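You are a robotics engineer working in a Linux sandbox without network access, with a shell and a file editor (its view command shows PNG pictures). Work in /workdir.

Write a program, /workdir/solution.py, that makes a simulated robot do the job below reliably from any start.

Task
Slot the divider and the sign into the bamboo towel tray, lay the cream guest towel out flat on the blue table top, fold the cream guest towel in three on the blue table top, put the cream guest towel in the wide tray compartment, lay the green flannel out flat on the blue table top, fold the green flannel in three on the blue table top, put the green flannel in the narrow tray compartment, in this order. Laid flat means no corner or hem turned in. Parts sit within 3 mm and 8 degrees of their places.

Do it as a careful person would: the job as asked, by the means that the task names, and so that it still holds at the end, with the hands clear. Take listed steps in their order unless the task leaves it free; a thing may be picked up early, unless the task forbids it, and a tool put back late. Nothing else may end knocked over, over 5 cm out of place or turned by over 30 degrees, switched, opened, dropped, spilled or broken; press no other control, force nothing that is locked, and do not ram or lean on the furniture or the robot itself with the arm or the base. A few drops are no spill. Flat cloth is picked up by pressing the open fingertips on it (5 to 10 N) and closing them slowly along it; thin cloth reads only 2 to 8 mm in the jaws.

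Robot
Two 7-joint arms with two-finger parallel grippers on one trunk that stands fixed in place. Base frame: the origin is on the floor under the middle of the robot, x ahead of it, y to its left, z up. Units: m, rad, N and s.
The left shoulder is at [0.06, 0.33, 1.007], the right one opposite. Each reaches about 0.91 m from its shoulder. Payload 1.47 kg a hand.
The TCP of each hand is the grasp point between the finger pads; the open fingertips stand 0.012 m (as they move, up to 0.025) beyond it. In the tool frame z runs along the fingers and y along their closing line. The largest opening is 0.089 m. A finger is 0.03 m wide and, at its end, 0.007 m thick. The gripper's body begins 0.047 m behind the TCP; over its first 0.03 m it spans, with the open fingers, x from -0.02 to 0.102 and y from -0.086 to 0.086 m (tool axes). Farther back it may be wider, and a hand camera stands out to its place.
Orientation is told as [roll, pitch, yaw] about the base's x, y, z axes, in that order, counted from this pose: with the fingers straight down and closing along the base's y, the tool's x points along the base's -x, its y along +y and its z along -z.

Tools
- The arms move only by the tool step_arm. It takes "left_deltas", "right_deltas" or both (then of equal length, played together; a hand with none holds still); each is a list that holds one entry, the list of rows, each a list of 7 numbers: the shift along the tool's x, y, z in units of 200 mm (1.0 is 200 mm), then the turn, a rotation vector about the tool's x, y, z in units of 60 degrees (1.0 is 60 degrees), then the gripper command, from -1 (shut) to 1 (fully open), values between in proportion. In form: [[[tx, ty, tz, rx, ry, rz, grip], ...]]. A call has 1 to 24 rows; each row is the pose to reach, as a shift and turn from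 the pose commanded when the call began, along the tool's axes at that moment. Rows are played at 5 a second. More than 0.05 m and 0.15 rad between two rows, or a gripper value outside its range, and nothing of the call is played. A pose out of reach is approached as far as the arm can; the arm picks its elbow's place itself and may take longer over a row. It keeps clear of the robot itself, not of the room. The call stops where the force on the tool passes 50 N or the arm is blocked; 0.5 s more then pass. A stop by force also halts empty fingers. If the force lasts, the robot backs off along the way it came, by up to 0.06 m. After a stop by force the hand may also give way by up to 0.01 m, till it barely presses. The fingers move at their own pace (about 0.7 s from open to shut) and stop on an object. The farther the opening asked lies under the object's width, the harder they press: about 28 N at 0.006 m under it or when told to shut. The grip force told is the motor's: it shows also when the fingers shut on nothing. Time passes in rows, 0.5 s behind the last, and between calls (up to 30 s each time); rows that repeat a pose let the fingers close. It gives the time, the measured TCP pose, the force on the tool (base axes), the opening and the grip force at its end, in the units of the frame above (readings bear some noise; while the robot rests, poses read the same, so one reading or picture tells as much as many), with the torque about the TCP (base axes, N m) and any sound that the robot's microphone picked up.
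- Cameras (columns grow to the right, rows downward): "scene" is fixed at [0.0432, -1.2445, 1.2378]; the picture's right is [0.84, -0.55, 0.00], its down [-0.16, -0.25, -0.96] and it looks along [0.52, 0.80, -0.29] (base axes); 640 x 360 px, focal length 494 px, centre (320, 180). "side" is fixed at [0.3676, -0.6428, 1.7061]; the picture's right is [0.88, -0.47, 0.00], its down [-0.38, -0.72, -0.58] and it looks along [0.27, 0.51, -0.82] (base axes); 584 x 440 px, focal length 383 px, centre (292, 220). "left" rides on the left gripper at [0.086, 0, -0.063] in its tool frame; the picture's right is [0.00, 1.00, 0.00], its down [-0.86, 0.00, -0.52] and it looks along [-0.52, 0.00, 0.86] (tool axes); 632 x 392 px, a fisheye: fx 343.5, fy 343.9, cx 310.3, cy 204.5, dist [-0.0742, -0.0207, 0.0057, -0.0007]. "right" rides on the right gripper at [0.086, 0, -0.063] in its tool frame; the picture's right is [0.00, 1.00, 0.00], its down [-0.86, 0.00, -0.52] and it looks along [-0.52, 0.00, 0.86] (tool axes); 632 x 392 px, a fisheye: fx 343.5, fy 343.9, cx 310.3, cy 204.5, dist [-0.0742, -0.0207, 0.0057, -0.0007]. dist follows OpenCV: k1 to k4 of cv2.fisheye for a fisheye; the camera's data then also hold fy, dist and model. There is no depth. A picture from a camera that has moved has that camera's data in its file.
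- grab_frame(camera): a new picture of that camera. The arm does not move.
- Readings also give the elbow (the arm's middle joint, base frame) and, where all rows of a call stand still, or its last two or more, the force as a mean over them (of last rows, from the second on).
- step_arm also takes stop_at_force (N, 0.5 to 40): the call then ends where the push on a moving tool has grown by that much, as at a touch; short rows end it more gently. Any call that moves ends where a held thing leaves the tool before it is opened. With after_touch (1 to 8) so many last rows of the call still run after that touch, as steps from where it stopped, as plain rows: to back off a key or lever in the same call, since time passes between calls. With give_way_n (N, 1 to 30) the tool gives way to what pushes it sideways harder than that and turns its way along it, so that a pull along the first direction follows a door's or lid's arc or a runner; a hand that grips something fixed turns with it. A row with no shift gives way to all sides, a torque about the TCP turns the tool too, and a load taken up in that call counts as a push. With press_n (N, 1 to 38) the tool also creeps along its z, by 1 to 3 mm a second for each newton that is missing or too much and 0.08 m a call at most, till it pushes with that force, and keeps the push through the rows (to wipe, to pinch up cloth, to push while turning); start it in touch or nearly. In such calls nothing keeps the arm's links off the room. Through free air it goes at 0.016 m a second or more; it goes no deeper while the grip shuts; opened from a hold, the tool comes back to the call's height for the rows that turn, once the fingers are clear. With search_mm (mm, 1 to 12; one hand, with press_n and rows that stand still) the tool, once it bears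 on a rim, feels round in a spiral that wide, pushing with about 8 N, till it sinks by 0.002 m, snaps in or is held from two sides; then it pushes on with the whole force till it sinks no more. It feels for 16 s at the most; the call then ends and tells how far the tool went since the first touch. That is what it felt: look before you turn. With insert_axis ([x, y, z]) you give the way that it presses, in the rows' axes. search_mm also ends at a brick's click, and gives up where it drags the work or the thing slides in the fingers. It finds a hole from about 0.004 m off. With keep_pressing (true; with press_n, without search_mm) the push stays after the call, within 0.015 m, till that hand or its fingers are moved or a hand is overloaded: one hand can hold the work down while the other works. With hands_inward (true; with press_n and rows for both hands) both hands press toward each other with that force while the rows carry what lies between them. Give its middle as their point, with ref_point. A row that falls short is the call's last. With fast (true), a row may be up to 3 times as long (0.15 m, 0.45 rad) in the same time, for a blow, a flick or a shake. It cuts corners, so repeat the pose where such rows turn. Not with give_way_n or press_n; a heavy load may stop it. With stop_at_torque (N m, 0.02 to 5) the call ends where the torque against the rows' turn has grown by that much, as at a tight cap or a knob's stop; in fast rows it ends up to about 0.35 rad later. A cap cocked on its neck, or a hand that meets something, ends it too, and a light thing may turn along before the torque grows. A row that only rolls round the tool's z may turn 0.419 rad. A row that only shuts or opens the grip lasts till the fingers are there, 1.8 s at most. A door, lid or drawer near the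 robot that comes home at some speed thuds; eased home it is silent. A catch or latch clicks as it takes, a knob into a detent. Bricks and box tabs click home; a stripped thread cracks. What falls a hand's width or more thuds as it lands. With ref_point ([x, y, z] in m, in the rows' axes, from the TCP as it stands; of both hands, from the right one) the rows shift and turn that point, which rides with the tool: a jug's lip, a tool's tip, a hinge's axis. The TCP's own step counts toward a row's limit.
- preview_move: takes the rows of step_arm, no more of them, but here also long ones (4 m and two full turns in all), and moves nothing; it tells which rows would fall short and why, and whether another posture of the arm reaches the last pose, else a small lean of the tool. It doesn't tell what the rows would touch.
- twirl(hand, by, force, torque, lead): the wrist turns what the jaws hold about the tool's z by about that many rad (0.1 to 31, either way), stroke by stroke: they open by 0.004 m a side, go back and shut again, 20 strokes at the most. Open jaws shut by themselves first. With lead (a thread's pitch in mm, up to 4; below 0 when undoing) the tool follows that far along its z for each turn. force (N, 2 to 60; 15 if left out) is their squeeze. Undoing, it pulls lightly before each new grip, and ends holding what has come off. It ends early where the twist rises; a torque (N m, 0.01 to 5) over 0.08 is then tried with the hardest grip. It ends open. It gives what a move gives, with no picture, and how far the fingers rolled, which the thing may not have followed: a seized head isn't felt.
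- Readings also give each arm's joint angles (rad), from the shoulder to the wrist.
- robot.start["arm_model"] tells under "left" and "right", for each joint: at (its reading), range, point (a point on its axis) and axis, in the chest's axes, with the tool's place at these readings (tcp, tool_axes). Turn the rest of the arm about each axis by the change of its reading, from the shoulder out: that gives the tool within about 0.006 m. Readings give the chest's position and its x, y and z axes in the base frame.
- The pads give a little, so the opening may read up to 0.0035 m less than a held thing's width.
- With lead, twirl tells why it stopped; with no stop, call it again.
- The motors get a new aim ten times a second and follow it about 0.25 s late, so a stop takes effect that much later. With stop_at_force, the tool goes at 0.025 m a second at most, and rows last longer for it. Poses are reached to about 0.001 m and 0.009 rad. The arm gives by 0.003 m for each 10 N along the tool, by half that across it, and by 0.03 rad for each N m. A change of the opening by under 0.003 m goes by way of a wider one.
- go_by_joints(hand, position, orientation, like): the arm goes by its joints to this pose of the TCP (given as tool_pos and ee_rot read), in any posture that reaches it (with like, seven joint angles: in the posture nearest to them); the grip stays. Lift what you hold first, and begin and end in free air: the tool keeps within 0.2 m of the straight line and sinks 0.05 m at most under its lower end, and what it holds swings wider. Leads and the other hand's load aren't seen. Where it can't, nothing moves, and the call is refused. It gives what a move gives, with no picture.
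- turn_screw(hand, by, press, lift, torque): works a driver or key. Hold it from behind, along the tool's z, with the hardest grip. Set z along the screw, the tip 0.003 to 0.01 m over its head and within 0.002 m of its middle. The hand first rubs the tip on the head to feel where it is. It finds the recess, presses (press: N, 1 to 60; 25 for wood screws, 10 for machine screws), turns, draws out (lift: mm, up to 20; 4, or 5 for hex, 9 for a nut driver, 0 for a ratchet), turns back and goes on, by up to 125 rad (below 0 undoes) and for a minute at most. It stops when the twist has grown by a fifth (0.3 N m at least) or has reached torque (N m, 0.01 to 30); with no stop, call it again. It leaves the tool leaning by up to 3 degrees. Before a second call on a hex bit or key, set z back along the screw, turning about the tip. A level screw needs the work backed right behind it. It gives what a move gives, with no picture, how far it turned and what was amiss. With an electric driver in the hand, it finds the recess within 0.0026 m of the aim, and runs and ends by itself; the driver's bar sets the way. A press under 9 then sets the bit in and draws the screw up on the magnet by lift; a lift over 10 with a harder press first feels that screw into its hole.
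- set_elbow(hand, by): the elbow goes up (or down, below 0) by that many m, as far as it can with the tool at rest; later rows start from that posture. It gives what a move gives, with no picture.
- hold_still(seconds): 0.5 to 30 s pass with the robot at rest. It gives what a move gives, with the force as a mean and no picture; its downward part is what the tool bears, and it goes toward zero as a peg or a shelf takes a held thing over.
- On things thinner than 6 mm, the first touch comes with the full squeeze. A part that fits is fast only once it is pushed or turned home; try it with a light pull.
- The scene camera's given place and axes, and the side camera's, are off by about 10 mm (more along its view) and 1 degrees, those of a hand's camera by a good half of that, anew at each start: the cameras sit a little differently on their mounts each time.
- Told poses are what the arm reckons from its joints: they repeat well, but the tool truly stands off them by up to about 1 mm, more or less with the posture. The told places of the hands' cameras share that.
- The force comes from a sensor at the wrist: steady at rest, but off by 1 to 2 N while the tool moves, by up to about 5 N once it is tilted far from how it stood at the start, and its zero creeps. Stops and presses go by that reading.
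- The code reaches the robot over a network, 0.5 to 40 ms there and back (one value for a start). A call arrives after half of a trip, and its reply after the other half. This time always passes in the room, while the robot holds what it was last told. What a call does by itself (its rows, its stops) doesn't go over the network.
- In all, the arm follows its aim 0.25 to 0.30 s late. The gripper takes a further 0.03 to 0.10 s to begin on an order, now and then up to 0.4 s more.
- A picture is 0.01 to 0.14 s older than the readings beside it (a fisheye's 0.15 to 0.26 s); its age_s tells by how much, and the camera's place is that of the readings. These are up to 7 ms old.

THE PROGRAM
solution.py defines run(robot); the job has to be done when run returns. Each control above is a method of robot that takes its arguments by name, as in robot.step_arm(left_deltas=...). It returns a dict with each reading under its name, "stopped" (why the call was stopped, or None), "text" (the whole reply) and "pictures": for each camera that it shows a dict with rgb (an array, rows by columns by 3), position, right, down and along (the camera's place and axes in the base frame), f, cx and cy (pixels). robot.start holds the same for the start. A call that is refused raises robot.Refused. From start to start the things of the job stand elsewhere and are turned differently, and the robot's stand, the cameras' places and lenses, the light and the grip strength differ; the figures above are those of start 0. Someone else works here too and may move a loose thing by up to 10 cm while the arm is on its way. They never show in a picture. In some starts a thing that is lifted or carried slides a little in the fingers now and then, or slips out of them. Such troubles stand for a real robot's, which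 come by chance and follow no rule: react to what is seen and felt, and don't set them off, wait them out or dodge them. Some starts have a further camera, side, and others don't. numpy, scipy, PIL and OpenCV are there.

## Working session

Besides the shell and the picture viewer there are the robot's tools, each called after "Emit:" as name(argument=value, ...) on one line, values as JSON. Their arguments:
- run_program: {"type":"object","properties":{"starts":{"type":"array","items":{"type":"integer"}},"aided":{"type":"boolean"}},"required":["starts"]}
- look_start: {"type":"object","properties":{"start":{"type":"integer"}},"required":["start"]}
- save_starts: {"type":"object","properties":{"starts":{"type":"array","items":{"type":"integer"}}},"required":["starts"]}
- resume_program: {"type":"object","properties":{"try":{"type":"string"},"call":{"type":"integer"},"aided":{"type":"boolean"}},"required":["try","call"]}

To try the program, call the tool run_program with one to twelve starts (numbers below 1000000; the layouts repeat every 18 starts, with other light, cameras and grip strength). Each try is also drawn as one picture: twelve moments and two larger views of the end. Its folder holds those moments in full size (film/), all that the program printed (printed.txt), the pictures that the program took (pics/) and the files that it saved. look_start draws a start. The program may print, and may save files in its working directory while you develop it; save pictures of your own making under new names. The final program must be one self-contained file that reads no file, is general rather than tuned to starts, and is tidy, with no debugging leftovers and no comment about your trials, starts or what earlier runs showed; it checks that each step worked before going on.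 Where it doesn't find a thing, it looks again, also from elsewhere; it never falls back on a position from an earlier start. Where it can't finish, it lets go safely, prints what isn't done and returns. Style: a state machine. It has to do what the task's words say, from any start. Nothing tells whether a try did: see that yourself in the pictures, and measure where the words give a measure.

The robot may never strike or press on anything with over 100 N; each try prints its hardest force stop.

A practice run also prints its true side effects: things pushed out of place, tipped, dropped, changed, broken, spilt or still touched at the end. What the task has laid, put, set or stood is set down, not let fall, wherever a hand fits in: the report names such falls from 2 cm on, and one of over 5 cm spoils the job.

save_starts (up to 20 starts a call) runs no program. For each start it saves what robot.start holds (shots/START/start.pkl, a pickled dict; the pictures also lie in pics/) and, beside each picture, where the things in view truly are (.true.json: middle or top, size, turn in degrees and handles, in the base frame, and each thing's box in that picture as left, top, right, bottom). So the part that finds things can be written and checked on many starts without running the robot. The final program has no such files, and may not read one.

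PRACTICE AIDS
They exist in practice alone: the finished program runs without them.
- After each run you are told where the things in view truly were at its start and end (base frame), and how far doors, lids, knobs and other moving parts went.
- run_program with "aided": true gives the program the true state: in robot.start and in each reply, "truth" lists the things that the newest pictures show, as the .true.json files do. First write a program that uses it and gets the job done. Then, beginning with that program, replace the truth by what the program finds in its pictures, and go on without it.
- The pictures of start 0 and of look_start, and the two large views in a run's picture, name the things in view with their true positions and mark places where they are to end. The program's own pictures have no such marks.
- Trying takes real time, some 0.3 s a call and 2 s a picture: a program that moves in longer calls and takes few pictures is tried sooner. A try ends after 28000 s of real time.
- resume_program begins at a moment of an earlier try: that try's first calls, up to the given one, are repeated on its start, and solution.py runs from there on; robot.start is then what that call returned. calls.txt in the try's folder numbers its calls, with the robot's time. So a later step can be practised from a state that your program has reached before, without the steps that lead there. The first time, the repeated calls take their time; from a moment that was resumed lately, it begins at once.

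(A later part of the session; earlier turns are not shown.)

```bash
cd /workdir && cat src/c_vision.py src/d_shape.py
```

```text
# ---------------------------------------------------------------- seeing

# Tests on warmth (red over blue), greenness and brightness: logarithms, counted from those of the table top.
COLOURS = {
    "table": lambda w, g, l: (abs(w + 0.1 * np.minimum(l, -0.1)) < 0.08) & (abs(g) < 0.05) & (l > -1.1),
    "bamboo": lambda w, g, l: (w > 0.6) & (g > 0.03),
    "dark": lambda w, g, l: ((w > 0.3) & (g < 0.05 * w - 0.025) & (l < w - 0.45)) | ((w < -0.02) & (g < 0.05) & (l < -0.45)),
    "cream": lambda w, g, l: (w + 0.25 * np.maximum(l, 0) > 0.19) & (w < 0.58) & (abs(g - 0.03) < 0.06) & (l > -0.8),
    "green": lambda w, g, l: (g > 0.11) & (w < 0.42),
}


def tones(rgb):
    red, green, blue = np.moveaxis(np.log(cv2.GaussianBlur(rgb.astype(np.float32), (0, 0), 0.9) + 4), -1, 0)
    return np.stack([red - blue, green - (red + blue) / 2, (red + green + blue) / 3])


def disc(radius):
    return cv2.getStructuringElement(cv2.MORPH_ELLIPSE, (2 * radius + 1,) * 2)


def opened(mask, radius):
    return cv2.morphologyEx(mask.astype(np.uint8), cv2.MORPH_OPEN, disc(radius))


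def closed(mask, radius):
    return cv2.morphologyEx(mask.astype(np.uint8), cv2.MORPH_CLOSE, disc(radius))


def contours(mask):
    """The outlines of a mask's patches as (column, row), the largest first."""
    found = cv2.findContours(mask.astype(np.uint8), cv2.RETR_EXTERNAL, cv2.CHAIN_APPROX_NONE)[0]
    return [c[:, 0] for c in sorted(found, key=cv2.contourArea, reverse=True)]


def sample(image, pixels):
    pixels = pixels.astype(np.float32)
    return cv2.remap(image.astype(np.float32), pixels[..., 0], pixels[..., 1], cv2.INTER_LINEAR)


class Camera:
    """What is learnt of a hand's camera: its shift and turn on its mount, and how it shows the table top."""

    def __init__(self):
        self.mount = np.eye(4)
        self.blue = None


class Picture:
    def __init__(self, data, camera):
        self.rgb, self.camera = np.asarray(data["rgb"]), camera
        self.told = frame(data["position"])
        self.told[:3, :3] = Rotation.from_matrix(np.transpose([data["right"], data["down"], data["along"]])).as_matrix()
        self.focal, self.centre = vec(data["f"], data.get("fy", data["f"])), vec(data["cx"], data["cy"])
        self.angles = np.linspace(0, 1.5, 1501)
        fisheye = data.get("model") == "fisheye"
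        self.radii = self.angles * np.polyval([*data["dist"][::-1], 1], self.angles ** 2) if fisheye else np.tan(self.angles)
        self.clear = np.zeros(self.rgb.shape[:2], np.uint8)
        cv2.circle(self.clear, self.centre.astype(int), int(0.96 * data["f"]), 1, -1)
        tone = tones(self.rgb)
        if camera.blue is None:
            lit = tone[:, self.rgb.max(-1) > 60]
            camera.blue = np.median(lit[:, lit[0] < np.percentile(lit[0], 10) + 0.06], axis=1)
        self.tone = tone - camera.blue[:, None, None]
        table = COLOURS["table"](*self.tone)
        if table.mean() > 0.05:
            self.tone[2] -= np.median(self.tone[2][table])

    @property
    def place(self):
        return self.told @ self.camera.mount

    def project(self, points):
        q = moved(inv(self.place), points)
        aside = np.hypot(q[..., 0], q[..., 1]) + 1e-12
        radius = np.interp(np.arctan2(aside, q[..., 2]), self.angles, self.radii)
        return q[..., :2] * (radius / aside)[..., None] * self.focal + self.centre

    def sights(self, pixels):
        """The directions that pixels look in, in the camera's axes."""
        q = (pixels - self.centre) / self.focal
        angle = np.interp(norm(q, axis=-1, keepdims=True), self.radii, self.angles)
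        return np.concatenate([unit(q) * np.sin(angle), np.cos(angle)], -1)

    def hide(self, points):
        cv2.fillConvexPoly(self.clear, cv2.convexHull(self.project(points).astype(np.int32)), 0)

    def hide_fingers(self, tool, opening):
        tip = np.interp(opening, (0.04, 0.07, MAX_OPENING), (0.028, 0.023, 0.016))
        for side in (1, -1):
            self.hide(moved(tool, [(x, side * (opening / 2 + y), z) for z, thick in ((tip, 0.01), (tip - 0.055, 0.026))
                                   for x in (-0.018, 0.018) for y in (-0.002, thick)]))

    def keep_to(self, table):
        """Leaves out the leaflet and all that lies beyond the table's edges."""
        corners = np.array([table.low, (table.low[0], table.high[1]), table.high, (table.high[0], table.low[1])])
        edge = np.linspace(corners, np.roll(corners, -1, 0), 30, axis=1).reshape(-1, 2)
        self.clear &= cv2.fillPoly(0 * self.clear, [self.project(at_height(edge, TABLE_Z)).astype(np.int32)], 1)
        self.hide(moved(table.leaflet, LEAFLET))

    def mask(self, colour):
        return COLOURS[colour](*self.tone) & (self.clear > 0)

    def edge_rays(self, colour, against):
        """Rays (origin, direction) through the points where patches of one colour end against the others."""
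        beyond = sum(self.mask(other) for other in against)
        steps = np.arange(-4, 4.1, 0.5)
        pixels = [np.zeros((0, 2))]
        for contour in contours(opened(closed(self.mask(colour), 3), 1)):
            if len(contour) < 30:
                continue
            line = ndimage.gaussian_filter1d(contour.astype(float), 1.5, axis=0, mode="wrap")
            out = left_of(unit(np.roll(line, -2, 0) - np.roll(line, 2, 0)))
            across = line[:, None] + out[:, None] * steps[:, None]
            colours = sample(self.rgb, across)
            change, shade = np.gradient(colours, axis=1), unit(colours[:, -1:])
            slope = norm(change - 0.75 * shade * (change * shade).sum(-1, keepdims=True), axis=2)
            slope *= abs(steps - steps[(slope * np.exp(-steps ** 2 / 8)).argmax(1), None]) < 1.6
            weight = np.maximum(slope - 0.6 * slope.max(1, keepdims=True), 1e-9)
            shift = weight @ steps / weight.sum(1)
            good = (sample(beyond, across)[:, -1] > 0.5) & (sample(self.clear, across).min(1) > 0.99)
            pixels.append((line + out * shift[:, None])[good])
        sights = self.sights(np.concatenate(pixels)) @ self.place[:3, :3].T
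        return np.stack([np.broadcast_to(self.place[:3, 3], sights.shape), sights], 1)


def calibrate(pictures):
    """Finds how the cameras sit on their mounts, so that the rays to features shared by pictures meet."""
    features = []
    for picture in pictures:
        grey = cv2.cvtColor(picture.rgb, cv2.COLOR_RGB2GRAY)
        keys, codes = cv2.SIFT_create(1500, contrastThreshold=0.02).detectAndCompute(grey, cv2.erode(picture.clear, disc(16)))
        features.append((picture.sights(np.array([k.pt for k in keys]) - 0.25), unit(np.sqrt(codes))))
    pairs, sights = [], []
    for i, j in itertools.combinations(range(len(pictures)), 2):
        unlike = 1 - features[i][1] @ features[j][1].T
        rows = np.arange(len(unlike))
        best, second = np.argpartition(unlike, 1, axis=1)[:, :2].T
        sure = (unlike[rows, best] < 0.56 * unlike[rows, second]) & (unlike.argmin(0)[best] == rows)
        pairs += [(i, j)] * sure.sum()
        sights += list(zip(features[i][0][sure], features[j][0][best[sure]]))
    pairs, sights = np.array(pairs), np.array(sights)
    cameras = list(dict.fromkeys(picture.camera for picture in pictures))

    def misses(x):
        for camera, (shift, spin) in zip(cameras, x.reshape(-1, 2, 3)):
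            camera.mount = frame(0.012 * shift, 0.02 * spin)
        places = np.array([picture.place for picture in pictures])[pairs]
        rays = np.einsum("nkij,nkj->nki", places[..., :3, :3], sights)
        normals = np.cross(places[:, 1:, :3, 3] - places[:, :1, :3, 3], rays)
        return pictures[0].focal[0] * (normals[:, 0] * rays[:, 1]).sum(1) / (norm(normals, axis=(1, 2)) + 1e-9)

    x = np.zeros(6 * len(cameras))
    for gate, spread in ((15, 3), (4, 1), (1.5, 0.3)):
        near = abs(misses(x)) < gate
        x = optimize.least_squares(lambda x: np.r_[misses(x)[near] / spread, x], x, loss="cauchy").x
    misses(x)
    log("mounts", near.sum(), x.reshape(-1, 2, 3) * vec(12, 20)[:, None])  #DBG


def shown(pictures, colour, points, grow=0):
    """For each point of a grid: the share of the pictures that see it which show this colour, and their number."""
    hits = seen = 0
    for picture in pictures:
        pixels = picture.project(points)
        clear = sample(picture.clear, pixels) > 0.99
        hits = hits + clear * sample(cv2.dilate(picture.mask(colour).astype(np.uint8), disc(grow)), pixels)
        seen = seen + clear
    return hits / np.maximum(seen, 1), seen


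def gaps(boxes, place, rays):
    """How far each ray passes outside a body made of boxes; below 0 it goes through."""
    directions = rays[:, 1] @ place[:3, :3]
    normals = unit(np.cross(directions[:, None], np.eye(3)))
    offsets = np.einsum("nij,nj->ni", normals, moved(inv(place), rays[:, 0]))
    centres, halves = boxes.mean(1).T, (boxes[:, 1] - boxes[:, 0]).T / 2
    return (abs(offsets[..., None] - normals @ centres) - abs(normals) @ halves).max(1).min(1)


def fit_outline(boxes, guess, rays, leeway, spreads=(0.01, 0.003, 0.001)):
    """Moves a body until the rays graze it. leeway: how far it may be off, along and about its own axes.

    Gives its place and the share of the rays that agree with it."""
    if len(rays) < 25:
        return guess, 0.0
    rays = rays[::1 + len(rays) // 300]
    axes, middle = np.diag(leeway)[:, np.flatnonzero(leeway)], boxes.mean((0, 1))

    def place(x):
        return guess @ frame(*np.split(axes @ x, 2), about=middle)

    def misses(x, spread):
        gap = gaps(boxes, place(x), rays) / spread
        return np.r_[np.sign(gap) * np.sqrt(np.log1p(gap ** 2) * 60 / len(rays)), x]

    x = np.zeros(axes.shape[1])
    for spread in spreads:
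        x = optimize.least_squares(misses, x, args=(spread,), ftol=1e-4, max_nfev=25).x
    return place(x), np.mean(abs(gaps(boxes, place(x), rays)) < 0.002)


def on_a_level(shift, turn):
    return vec(shift, shift, 0, 0, 0, turn)


class Table:
    """The table top as a set of pictures shows it: its bounds, and where the leaflet's front stands."""
    CELL = 0.005

    def __init__(self, pictures):
        cells = grid((0.1, -1.4), (1.4, 1.4), self.CELL)
        patches = contours(opened(shown(pictures, "table", at_height(cells, TABLE_Z))[0] >= 0.5, 3))
        edge = [cells[c[:, 1], c[:, 0]] for c in patches if cv2.contourArea(c) * self.CELL ** 2 > 0.08]
        if not edge:
            raise Setback("the blue table top is not in sight")
        self.low, self.high = np.percentile(np.concatenate(edge), (4, 96), axis=0)
        self.middle = (self.low + self.high) / 2
        self.cells = grid(self.low, self.high, self.CELL)
        self.leaflet = None

    def find_leaflet(self, pictures):
        bare = shown(pictures, "table", at_height(self.cells, TABLE_Z))[0]
        paper = shown(pictures, "cream", at_height(self.cells, TABLE_Z))[0]
        around = grid((-0.25, -0.25), (0.251, 0.251), self.CELL)
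        best = 0
        for yaw in np.arange(-0.3, 0.301, 0.02):
            deep, wide = around @ along(yaw), abs(around @ left_of(along(yaw)))
            sheet = (abs(deep - 0.015) < 0.015) & (wide < 0.21)
            before = (abs(deep) < 0.03) & (wide < 0.25) & ~sheet
            score = cv2.filter2D(paper - bare, -1, sheet / sheet.sum()) + cv2.filter2D(bare, -1, before / before.sum())
            if score.max() > best:
                best = score.max()
                self.leaflet = on_table(*self.cells.reshape(-1, 2)[score.argmax()], yaw)
        log("table", self.low, self.high, "leaflet", self.leaflet[:2, 3] - self.middle, heading(self.leaflet[:2, 0]), best)  #DBG

    def patches(self, mask):
        return [self.cells[c[:, 1], c[:, 0]].astype(np.float32) for c in contours(mask)]

    def find_tray(self, pictures):
        share, _ = shown(pictures, "bamboo", at_height(self.cells, TABLE_Z + TRAY_RIM), grow=2)
        patches = self.patches(closed(share > 0.6, 4))
        if not patches:
            return None
        centre, _, angle = cv2.minAreaRect(patches[0])
        return fit_tray(pictures, on_table(*centre, wrap(math.radians(angle), PI / 2)), 0.04)

    def spot_part(self, part, pictures, fitted):
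        """Roughly where a part is. fitted: the places of the parts that are not looked for."""
        dark = False
        for height in (0.008, 0.025, 0.042, 0.062):
            share, seen = shown(pictures, "dark", at_height(self.cells, TABLE_Z + height), grow=2)
            dark = dark | ((share > 0.7) & (share * seen > 1.5))
        for other, place in fitted.items():
            local = moved(inv(place), at_height(self.cells, TABLE_Z))[..., :2]
            dark &= (abs(local) > other.corners.max(0)[:2] + 0.015).any(-1)
        for patch in self.patches(closed(dark, 1)):
            centre, size, _ = cv2.minAreaRect(patch)
            if 0.5 < max(size) / part.length < 1.7:
                return vec(*centre)
        return None


def fit_tray(pictures, guess, doubt):
    rays = np.concatenate([picture.edge_rays("bamboo", ["table"]) for picture in pictures])
    rays = rays[abs(gaps(TRAY, guess, rays)) < doubt]
    place, agreement = fit_outline(TRAY, guess, rays, vec(doubt, doubt, 0.003, 0, 0, 3 * doubt), (doubt / 2, 0.002, 0.0007))
    log("tray", place[:2, 3], heading(place[:2, 0]), len(rays), agreement)  #DBG
    return place if agreement > 0.5 else None


def part_rays(part, pictures, guess, doubt, fitted):
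    rays = np.concatenate([picture.edge_rays("dark", ["table", "bamboo", "green"]) for picture in pictures])
    rays = rays[gaps(part.boxes, guess, rays) < doubt]
    for other, place in fitted.items():
        rays = rays[gaps(other.boxes, place, rays) > 0.004]
    return rays


def fit_part(part, pictures, spot, fitted):
    """The place of a part near a spot, whichever way up it lies, or None."""
    centre = frame(vec(*spot, TABLE_Z + 0.03) - part.middle)
    rays = part_rays(part, pictures, centre, 0.55 * part.length, fitted)
    leeway = vec(0.1, 0.1, 0.1, 1.5, 1.5, 1.5)
    lying = PI / 2 * np.eye(3)[np.argmax(np.ptp(part.corners[:, :2], axis=0))]
    guesses = [centre @ frame(spin=(0, 0, yaw)) @ frame(spin=k * lying, about=part.middle)
               for k in (0, 1, -1) for yaw in np.arange(4) * PI / 4]
    rough = [fit_outline(part.boxes, guess, rays[::1 + len(rays) // 120], leeway, (0.02, 0.003)) for guess in guesses]
    fine = [fit_outline(part.boxes, place, rays, leeway, (0.002, 0.001)) for place, _ in sorted(rough, key=lambda f: -f[1])[:3]]
    place, agreement = max(fine, key=lambda f: f[1])
    log("part", part.name, spot, len(rays), agreement, moved(place, part.middle), place[:3, 2], heading(place[:2, 0]))  #DBG
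    return max((place @ turn for turn in part.turns), key=lambda p: p[2, 2]) if agreement > 0.45 else None


@dataclass(eq=False)
class Tip:
    """A point of a cloth's outline, the directions of its two sides, and how likely it is one of the cloth's corners."""
    index: int
    point: np.ndarray
    sides: np.ndarray
    merit: float


class Shape:
    """A cloth as it lies, seen from above."""
    CELL = 0.001

    def __init__(self, cloth, pictures, patch, z):
        self.cloth, self.pictures = cloth, pictures
        cells = grid(patch.min(0) - 0.03, patch.max(0) + 0.03, self.CELL)
        contour = contours(opened(closed(shown(pictures, cloth.colour, at_height(cells, z))[0] > 0.6, 2), 2))[0]
        line = ndimage.gaussian_filter1d(cells[contour[:, 1], contour[:, 0]], 1.5, axis=0, mode="wrap")
        run = np.r_[0, np.cumsum(norm(np.diff(line, axis=0), axis=1))]
        self.outline = np.stack([np.interp(np.arange(0, run[-1], self.CELL), run, v) for v in line.T], -1)
        moments = cv2.moments(self.outline.astype(np.float32))
        self.area, self.centre = moments["m00"], vec(moments["m10"], moments["m01"]) / moments["m00"]
        self.cover = self.area / (cloth.length * cloth.width)
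        ahead, behind = (np.roll(self.outline, k, 0) - self.outline for k in (-16, 16))
        angle = np.arctan2((left_of(ahead) * behind).sum(1), (ahead * behind).sum(1)) % (2 * PI)
        sharp = (angle == ndimage.minimum_filter1d(angle, 33, mode="wrap")) & (angle < 2.5)
        self.tips = [self.tip(i) for i in np.flatnonzero(sharp)]

    def stretch(self, first, last):
        return self.outline[np.arange(first, last, np.sign(last - first)) % len(self.outline)]

    def thickness(self, first, last):
        """The height of the cloth's edge along a stretch, from how it shifts between the pictures."""
        points = self.stretch(first, last)
        out = -left_of(unit(points[-1] - points[0])) * np.sign(last - first)
        across = at_height(points[::3, None] + out * np.arange(-0.012, 0.02, 0.001)[:, None], TABLE_Z)
        slants, shifts = [], []
        for picture in self.pictures:
            pixels, eye = picture.project(across), picture.place[:3, 3]
            if sample(picture.clear, pixels).min() > 0.99:
                slants.append((points.mean(0) - eye[:2]) @ out / (eye[2] - TABLE_Z))
                shifts.append(0.001 * np.median(sample(picture.mask(self.cloth.colour), pixels).sum(1)))
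        if len(slants) < 2:
            return 0.006
        slants = slants - np.mean(slants)
        return (slants @ shifts + 0.03 * 0.006) / (slants @ slants + 0.03)

    def tip(self, i):
        point = self.outline[i]
        stretches = [self.stretch(i + 6 * k, i + 32 * k) for k in (1, -1)]
        sides = unit([s[-8:].mean(0) - s[:8].mean(0) for s in stretches])
        normals = left_of(sides)
        apex = np.linalg.lstsq(normals, [n @ s.mean(0) for n, s in zip(normals, stretches)], rcond=None)[0]
        angle, blunt = math.acos(sides[0] @ sides[1]), norm(apex - point)
        thick = max(self.thickness(i + 6 * k, i + 32 * k) for k in (1, -1))
        merit = math.exp(-((angle - PI / 2) / 0.6) ** 2 - min(blunt, 0.012) / 0.008 - max(0, thick - 0.004) / 0.004)
        tip = Tip(i, apex if blunt < 0.006 else point, sides, merit)
        tip.info = (angle, blunt, thick)  #DBG
        return tip

    def straight_between(self, a, b):
        """Whether the outline runs straight from one tip to the other."""
        first, last = sorted((a.index, b.index))
        normal = left_of(unit(b.point - a.point))
        return any(abs((way - a.point) @ normal).max() < 0.025
                   for way in (self.stretch(first, last), self.stretch(last, first + len(self.outline))))

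    def quadrangle(self):
        """The four-sided figure along the outline's sides, as corners[near or far][right or left]."""
        yaw = wrap(math.radians(cv2.minAreaRect(self.outline.astype(np.float32))[2]), PI / 2)
        axes = np.array([along(yaw), left_of(along(yaw))])
        local = self.outline @ axes.T
        share = (local - local.min(0)) / np.ptp(local, axis=0)

        def side(axis, end):
            on = (abs(share[:, 1 - axis] - 0.5) < 0.4) & ((share[:, axis] > 0.5) == end)
            if on.sum() < 5:
                return np.eye(2)[axis], local[:, axis].mean()
            slope, offset = np.polyfit(local[on, 1 - axis], local[on, axis], 1)
            return np.roll((1, -slope), axis), offset

        return np.array([[np.linalg.solve(*zip(side(0, i), side(1, j))) for j in (0, 1)] for i in (0, 1)]) @ axes

    def is_rectangle(self, deep, wide, slack, bite):
        """Whether it is about so deep and wide, lies square to the robot, and lacks no more than a bite at any corner."""
        corners = self.quadrangle()
        depths, widths = corners[1] - corners[0], corners[:, 1] - corners[:, 0]
        missing = norm(self.outline[:, None, None] - corners, axis=-1).min(0)
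        log("rect", norm(depths, axis=1), norm(widths, axis=1), heading(depths.sum(0)), missing.ravel(), self.cover)  #DBG
        return (abs(norm(depths, axis=1) - deep).max() < slack and abs(norm(widths, axis=1) - wide).max() < slack
                and abs(heading(depths.sum(0))) < 0.3 and missing.max() < bite)


def find_cloth(cloth, table, pictures, z=TABLE_Z + 0.003):
    patches = table.patches(opened(shown(pictures, cloth.colour, at_height(table.cells, z))[0] > 0.6, 1))
    return Shape(cloth, pictures, patches[0], z) if patches and cv2.contourArea(patches[0]) > 0.004 else None
```

```bash
cd /workdir && cat src/e_body.py src/f_parts.py
```

```text
# ---------------------------------------------------------------- moving

class Body:
    """The two arms and their cameras."""
    GOOD_POSTURE = [0, 0.1, 0, 2.0, 0, 1.0, 0]

    def __init__(self, robot):
        self.robot, self.last = robot, robot.start
        self.cameras = {hand: Camera() for hand in HANDS}
        self.aim = {hand: self.measured(hand, min(MAX_OPENING, self.opening(hand))) for hand in HANDS}

    def measured(self, hand, opening):
        matrix = frame(self.last[hand + "_tool_pos"])
        matrix[:3, :3] = attitude(*self.last[hand + "_ee_rot"])
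        return Pose.of(matrix, mid_yaw(hand, matrix[:3, 3]) + SIDE[hand] * self.last[hand + "_joint angles"][6], opening)

    def opening(self, hand):
        return self.last[hand + "_opening"]

    def holds(self, hand):
        return self.aim[hand].opening == 0 and self.opening(hand) > 0.001

    def play(self, paths, **options):
        """Plays rows of poses. Tells whether a touch that was asked for ended them."""
        for first in range(0, len(next(iter(paths.values()))), 24):
            pieces = {hand: path[first:first + 24] for hand, path in paths.items()}
            rows = {hand + "_deltas": [[self.row(hand, pose) for pose in piece]] for hand, piece in pieces.items()}
            self.last = self.robot.step_arm(**rows, **options)
            stopped = self.last["stopped"]
            led = stopped or "press_n" in options or any("out of reach" in key for key in self.last)
            if stopped or any("out of reach" in key for key in self.last): st(self, "!", paths); log("  q", [self.last[h + "_joint angles"] for h in paths], [(p[-1].p, p[-1].yaw, p[-1].lean) for p in pieces.values()])  #DBG
            for hand, piece in pieces.items():
                now = self.measured(hand, piece[-1].opening)
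                self.aim[hand] = now if led else piece[-1]
            if stopped:
                if "stop_at_force" in options and "left the tool" not in stopped:
                    return True
                raise Setback(stopped)
            if "press_n" not in options and any(norm(self.aim[h].p - piece[-1].p) > 0.012 for h, piece in pieces.items()):
                raise Setback("a pose was out of reach")
        return False

    def row(self, hand, pose):
        change = inv(self.aim[hand].matrix) @ pose.matrix
        spin = Rotation.from_matrix(change[:3, :3]).as_rotvec()
        return np.r_[change[:3, 3] / 0.2, spin / (PI / 3), np.clip(2 * pose.opening / MAX_OPENING - 1, -1, 1)].tolist()

    def move(self, *goals, step=0.045, spin=0.14, hold=0, **options):
        """Takes the hands together through goals, each a pose by hand."""
        now, paths = dict(self.aim), {hand: [] for hand in goals[0]}
        for goal in goals:
            count = max(max(norm(pose.p - now[hand].p) / step,
                            (abs(pose.yaw - now[hand].yaw) + norm(pose.lean - now[hand].lean)) / spin)
                        for hand, pose in goal.items())
            for hand, pose in goal.items():
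                paths[hand] += [now[hand].toward(pose, s) for s in np.linspace(0, 1, int(count) + 2)[1:]]
            now.update(goal)
        if step > 0.05:
            options["fast"] = True
        return self.play({hand: path + path[-1:] * hold for hand, path in paths.items()}, **options)

    def hurry(self, *goals, hold=0):
        self.move(*goals, step=0.08, spin=0.33, hold=hold)

    def go(self, hand, *poses, **options):
        return self.move(*({hand: pose} for pose in poses), **options)

    def grip(self, hands, opening):
        self.move({hand: self.aim[hand].but(opening=opening) for hand in hands})

    def take_posture(self):
        """Brings the arms into a posture from which the whole table is in easy reach."""
        for hand in sorted(HANDS, key=lambda h: -SIDE[h] * self.aim[h].p[1]):
            self.last = self.robot.go_by_joints(hand=hand, position=[0.45, SIDE[hand] * 0.33, 1.02],
                                                orientation=[0, 0, SIDE[hand] * 3.0], like=self.GOOD_POSTURE)
            self.aim[hand] = self.measured(hand, self.aim[hand].opening)

    def let_go(self):
        """Sets down whatever the hands hold, opens them and lifts them clear."""
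        self.aim = {hand: self.measured(hand, self.aim[hand].opening) for hand in HANDS}
        holding = [hand for hand in HANDS if self.holds(hand)]
        try:
            if holding:
                self.move({h: self.aim[h].but(z=min(self.aim[h].p[2], TABLE_Z + 0.12)) for h in holding})
                self.move({h: self.aim[h].but(z=TABLE_Z + 0.035) for h in holding}, step=0.004, stop_at_force=4)
        except Setback as trouble:
            print("While setting down:", trouble)
        self.move({h: self.aim[h].but(opening=min(MAX_OPENING, self.opening(h) + 0.025)) for h in HANDS})
        self.move({h: leaning(h, self.aim[h].but(z=max(self.aim[h].p[2], TABLE_Z + 0.16))) for h in HANDS})

    def look(self, hand):
        reply = self.robot.grab_frame(camera=hand)
        TRUTH.update({t["name"]: t for t in reply.get("truth", [])}); SHOTS.append((hand, self.opening(hand)))  #DBG
        picture = Picture(reply["pictures"][hand], self.cameras[hand])
        picture.hide_fingers(self.measured(hand, 0).matrix, self.opening(hand))
        return picture


def aside(hand, busy_y):
    """Where a hand waits while the other works as far over as busy_y."""
    return Pose((0.4, SIDE[hand] * np.clip(SIDE[hand] * busy_y + 0.38, 0.35, 0.75), 1.04), SIDE[hand] * PI)


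class Scene:
    """What the robot knows of the table, and its ways of looking at it."""
    HAND_CORNERS = np.array([(0, 0, 0.025), (0.105, 0.03, -0.047), (0.105, -0.03, -0.047), (0, 0.075, -0.047), (0, -0.075, -0.047)])

    def __init__(self, body):
        self.body = body
        self.table = self.tray = None
        self.fitted = []

    def look(self, hand):
        picture = self.body.look(hand)
        if self.table:
            picture.keep_to(self.table)
        return picture

    def look_from(self, poses):
        self.body.hurry(poses, hold=1)
        return [self.look(hand) for hand in poses]

    def look_around(self, spot, deep=0.11, wide=0.18, height=0.4):
        """Four pictures of a spot, two by each hand."""
        pictures = []
        for x in (-deep, deep):
            offsets = {hand: vec(x, SIDE[hand] * wide) for hand in HANDS}
            pictures += self.look_from({
                hand: viewpoint(hand, at_height(spot + offset, TABLE_Z + height), at_height(spot + offset / 2, TABLE_Z))
                for hand, offset in offsets.items()})
        return pictures

    def look_all_over(self, variant=0):
        return self.look_around(self.table.middle - (0.1, 0), 0.18, 0.3 + 0.12 * variant, 0.52 - 0.07 * variant)

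    def survey(self):
        def both(x, y, z, yaw, lean, middle=0.0):
            return self.look_from({hand: Pose((x, middle + side * y, z), side * yaw, (lean[0], side * lean[1]))
                                   for hand, side in SIDE.items()})

        self.table = None
        pictures = both(0.42, 0.33, 1.2, PI, (0.65, 0))
        rough = Table(pictures)
        x, middle = 0.31 + rough.low[0] / 2, 0.6 * rough.middle[1]
        pictures += both(x, 0.22, 1.05, 1.45 * PI, (0.45, 0.15), middle)
        pictures += both(x + 0.12, 0.22, 1.02, PI, (0.9, -0.1), middle)
        pictures += both(x, 0.2, 1.05, 0.55 * PI, (0.4, -0.6), middle)
        pictures += both(x + 0.05, 0.25, 1.05, 0.5, (0, -0.2), middle)
        pictures += both(x, 0.3, 1.08, PI, (0.5, 0), middle)
        calibrate(pictures)
        table = Table(pictures)
        table.find_leaflet(pictures)
        for picture in pictures:
            picture.keep_to(table)
        self.table = table
        self.find_tray(pictures)
        return pictures

    def find_tray(self, pictures):
        for variant in range(3):
            tray = self.table.find_tray(pictures if variant == 0 else self.look_all_over(variant - 1))
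            if tray is not None:
                self.tray = on_table(*tray[:2, 3], heading(tray[:2, 0]))
                return
        raise Setback("the tray is not in sight")

    def others(self, part):
        return {other: self.tray @ frame(other.seat) for other in self.fitted if other is not part}

    def leaflet_front(self, y):
        """The x that things between these two y must stay before."""
        place = self.table.leaflet
        ends = moved(place, [(0, -0.22, 0), (0, 0.22, 0)])
        return np.interp(y, ends[:, 1], ends[:, 0]).min()

    def near_leaflet(self, pose):
        x, y, z = moved(inv(self.table.leaflet) @ pose.matrix, self.HAND_CORNERS).T
        return ((x > 0.3 * z - 0.012) & (abs(y) < 0.23)).any()

    def over_tray(self, xy, margin):
        return (abs(moved(inv(self.tray), at_height(xy, TABLE_Z))[..., :2]) < TRAY[:, 1, :2].max(0) + margin).all(-1)


# ---------------------------------------------------------------- the divider and the sign

class Fitter:
    """Finds a part, stands it up if it has fallen, and slots it into the tray."""
    CARRY = 0.062

    def __init__(self, scene, part, pictures):
        self.scene, self.body, self.part = scene, scene.body, part
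        self.spot = scene.table.spot_part(part, pictures, {})
        self.place = None
        self.hold = None

    def locate(self):
        scene, others = self.scene, self.scene.others(self.part)
        for variant in (0, 1, 0, 1):
            if self.spot is None:
                self.spot = scene.table.spot_part(self.part, scene.look_all_over(variant), others)
            if self.spot is None:
                continue
            pictures = scene.look_around(self.spot, height=0.36 + 0.06 * variant)
            if scene.over_tray(self.spot, 0.03):
                scene.find_tray(pictures)
                others = scene.others(self.part)
            self.spot = scene.table.spot_part(self.part, pictures, others)
            self.place = None if self.spot is None else fit_part(self.part, pictures, self.spot, others)
            log("truth", truth(self.part.name))  #DBG
            if self.place is not None:
                return
        raise Setback(f"the {self.part.name} is not in sight")

    def is_seated(self):
        local = inv(self.scene.tray @ frame(self.part.seat)) @ self.place
        spine = self.part.corners * (np.ptp(self.part.corners, axis=0) > 0.05) + self.part.middle * (np.ptp(self.part.corners, axis=0) <= 0.05)
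        off = min(norm(moved(local @ turn, spine) - spine, axis=1).max() for turn in self.part.turns)
        log("seat off", off)  #DBG
        return off < 0.009

    def is_upright(self):
        return self.place[2, 2] > 0.85

    def seating_hand(self):
        return min(HANDS, key=lambda hand: norm(self.scene.tray[:3, 3] - SHOULDER[hand]))

    def grasp(self, hand, place):
        """The usual grasp of the standing part, with the wrist in the middle of its range."""
        poses = [hand_pose(hand, place @ turn @ self.part.grip.matrix, self.part.grip.opening)
                 for turn in self.part.turns if turn[2, 2] > 0]
        return min(poses, key=lambda pose: abs(pose.yaw - mid_yaw(hand, pose.p)))

    def picking_hand(self):
        seating = self.seating_hand()
        strain = {hand: extra_lean(hand, self.grasp(hand, self.place)) for hand in HANDS}
        return seating if strain[seating] * self.part.width < 0.004 else min(HANDS, key=strain.get)

    def settled(self, place):
        """The place, put square on the table if that is where the part stands."""
        standing = place[2, 2] > 0.985 and place[2, 3] < TABLE_Z + 0.005
        return on_table(*moved(place, self.part.middle)[:2], heading(place[:2, 0])) if standing else place

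    def pick(self, hand, grasp):
        """Takes the part after a last look from close by, since it may have been moved."""
        body, part = self.body, self.part
        hover = leaning(hand, leaning(hand, grasp).back(0.07 + 0.4 * (part.length - 0.08)))
        body.hurry({hand: hover, OTHER[hand]: aside(OTHER[hand], grasp.p[1])}, hold=1)
        rays = part_rays(part, [self.scene.look(hand)], self.place, 0.015, self.scene.others(part))
        seen, agreement = fit_outline(part.boxes, self.place, rays, np.r_[0.003 * (1.2 - abs(self.place[2, :3])), 0.03 * abs(self.place[2, :3])], (0.003, 0.001))
        log("hover", hand, len(rays), agreement, (seen - self.place)[:3, 3], heading((inv(self.place) @ seen)[:2, 0]), grasp.yaw, leaning(hand, grasp).lean)  #DBG
        if agreement < 0.55 or norm((seen - self.place)[:3, 3]) > 0.012:
            raise Setback(f"the {part.name} is no longer where it was")
        square = Pose.of(seen @ inv(self.place) @ grasp.matrix, grasp.yaw, grasp.opening)
        grasp = leaning(hand, square)
        if body.go(hand, grasp.back(0.03)) or body.go(hand, grasp, step=0.005, stop_at_force=6):
            raise Setback(f"the fingers met something on their way to the {part.name}")
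        self.close_on(hand, abs(square.matrix[:3, 1] @ seen[:3, :3]).argmax())
        pointing = grasp.pointing @ square.matrix[:3, :3]
        self.hold = inv(seen) @ square.matrix @ frame(spin=(0, math.atan2(pointing[0], pointing[2]), 0))

    def close_on(self, hand, axis):
        self.body.grip([hand], 0)
        st(self.body, "closed", [hand])  #DBG
        if abs(np.ptp(self.part.boxes[..., axis], axis=1) - self.body.opening(hand)).min() > 0.006:
            raise Setback(f"the {self.part.name} is not properly in the jaws")

    def holding_at(self, hand, place):
        return Pose.of(place @ self.hold, mid_yaw(hand, place[:3, 3]), 0)

    def carry(self, hand, place):
        """Lifts the part, turns it where it is clear of the leaflet, and brings it over the place."""
        start, end = self.body.aim[hand], self.holding_at(hand, place)
        z = max(start.p[2], TABLE_Z + 0.135)
        x = min(start.p[0], self.scene.leaflet_front(start.p[1]) - self.part.length / 2 - 0.03)
        turning = start.but(z=z, shift=(x - start.p[0], 0, 0))
        way = [start.but(z=z), turning, turning.but(yaw=end.yaw, lean=end.lean), end.but(z=z)]
        self.spot = None
        self.body.go(hand, *(leaning(hand, pose) for pose in way), end, hold=1)
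        self.spot = place[:2, 3]

    def release(self, hand):
        self.body.grip([hand], min(MAX_OPENING, self.body.opening(hand) + 0.022))
        self.body.go(hand, leaning(hand, self.body.aim[hand].back(0.08)))

    def free_place(self, hand):
        """A bare place where this hand can stand the part for the hand that seats it."""
        scene, cells = self.scene, self.scene.table.cells
        bare = shown(scene.look_all_over(), "table", at_height(cells, TABLE_Z))[0] > 0.2
        own = moved(inv(self.place), at_height(cells, moved(self.place, self.part.middle)[2])) - self.part.middle
        bare |= (abs(own) < np.ptp(self.part.corners, axis=0) / 2 + 0.025).all(-1) & ~scene.over_tray(cells, 0)
        room = ndimage.minimum_filter1d(ndimage.distance_transform_edt(np.pad(bare, 1))[1:-1, 1:-1] * Table.CELL,
                                        int(np.ptp(self.part.corners[:, 0]) / Table.CELL), axis=0)
        reach = np.maximum(*(norm(cells - SHOULDER[h][:2], axis=-1) for h in (hand, self.seating_hand())))
        score = 8 * np.minimum(room, 0.07 + self.part.width / 2) - np.maximum(reach, 0.64) - 0.1 * norm(cells - (0.55, 0), axis=-1)
        return on_table(*cells.reshape(-1, 2)[score.argmax()], 0)

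    def set_down(self, hand, place):
        self.carry(hand, place @ frame((0, 0, 0.015)))
        self.body.go(hand, self.holding_at(hand, place @ frame((0, 0, -0.006))), step=0.002, stop_at_force=4)
        self.release(hand)

    def bring(self):
        """Stands the part where the hand that seats it can take it well."""
        self.place = self.settled(self.place)
        hand = self.picking_hand()
        place = self.free_place(hand)
        self.pick(hand, self.grasp(hand, self.place))
        self.set_down(hand, place)

    def slot_in(self, tries_before):
        self.place = self.settled(self.place)
        hand = self.seating_hand()
        self.pick(hand, self.grasp(hand, self.place))
        self.carry(hand, self.scene.tray @ self.over_seat(0.008))
        for slack in (0.003, 0.005 + 0.02 * self.part.length * (1 + tries_before % 2)):
            tray = self.line_up(hand)
            if self.enter(hand, tray, slack):
                self.release(hand)
                return
            self.body.go(hand, self.body.aim[hand].but(z=self.holding_at(hand, tray @ self.over_seat(0.01)).p[2]), step=0.01)
        beside = self.scene.tray @ frame((0, -SIDE[hand] * (TRAY[0, 1, 1] + 0.1), 0))
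        self.set_down(hand, beside)

    def over_seat(self, height):
        return frame((*self.part.seat[:2], TRAY_RIM + height))

    def line_up(self, hand):
        """Holds the part over its seat, by pictures that show both. Gives the tray's place as they show it."""
        body, part, tray = self.body, self.part, self.scene.tray
        for _ in range(4):
            picture, tool = self.scene.look(hand), body.measured(hand, 0).matrix
            fits = (fit_tray([picture], tray, doubt) for doubt in (0.012, 0.04, 0.13))
            tray = next((fit for fit in fits if fit is not None), None)
            guess = tool @ inv(self.hold)
            rays = part_rays(part, [picture], guess, 0.015, self.scene.others(part))
            held, agreement = fit_outline(part.boxes, guess, rays, vec(0.004, 0.003, 0.005, 0.01, 0.03, 0.02), (0.004, 0.001, 0.0002))
            if tray is None or agreement < 0.5 or not body.holds(hand):
                raise Setback(f"the {part.name} and its seat are not both in sight")
            self.hold = inv(held) @ tool
            self.scene.tray = on_table(*tray[:2, 3], heading(tray[:2, 0]))
            target = tray @ self.over_seat(0.008)
            log("line", (inv(guess) @ held)[:3, 3], cv2.Rodrigues((inv(guess) @ held)[:3, :3])[0].ravel(), "off", (inv(target) @ held)[:3, 3], cv2.Rodrigues((inv(target) @ held)[:3, :3])[0].ravel(), agreement, "track", (inv(body.aim[hand].matrix) @ tool)[:3, 3], cv2.Rodrigues((inv(body.aim[hand].matrix) @ tool)[:3, :3])[0].ravel())  #DBG
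            lag = inv(tool) @ body.aim[hand].matrix
            if norm((moved(held, part.corners) - moved(target, part.corners))[:, :2], axis=1).max() < 0.0025:
                break
            body.go(hand, hand_pose(hand, target @ self.hold @ lag, 0), step=0.02, hold=1)
        self.hold = self.hold @ lag
        return tray

    def enter(self, hand, tray, slack):
        """Dips one end of the tilted part into the seat, leans it on that side, straightens it and pushes it home."""
        body, part = self.body, self.part

        def pose(sweep, depth, tilt):
            place = tray @ self.over_seat(-depth) @ frame(sweep * np.sign(part.lead), tilt * vec(*part.tilt), about=part.lead)
            return self.holding_at(hand, place)

        body.go(hand, pose(-slack, -0.006, 1), spin=0.1)
        depth = part.dip
        if body.go(hand, pose(-slack, depth + 0.001, 1), step=0.0015, stop_at_force=3):
            depth = pose(-slack, 0, 1).p[2] - body.aim[hand].p[2] - 0.001
        st(body, "dipped %.4f" % depth, [hand])  #DBG
        if depth < 0.001:
            return False
        body.go(hand, pose(-slack, depth, 1), pose(slack - 0.001, depth, 1), pose(slack + 0.001, depth, 0), step=0.002, spin=0.04)
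        st(body, "straight", [hand])  #DBG
        home = TRAY_RIM - TRAY_FLOOR
        body.go(hand, pose(slack + 0.001, home + 0.003, 0), step=0.003, stop_at_force=8)
        st(body, "home %.4f" % (body.aim[hand].p[2] - pose(0, home, 0).p[2]), [hand])  #DBG
        return body.aim[hand].p[2] - pose(0, home, 0).p[2] < 0.004

    def stand_up(self):
        raise Setback("not yet")
```

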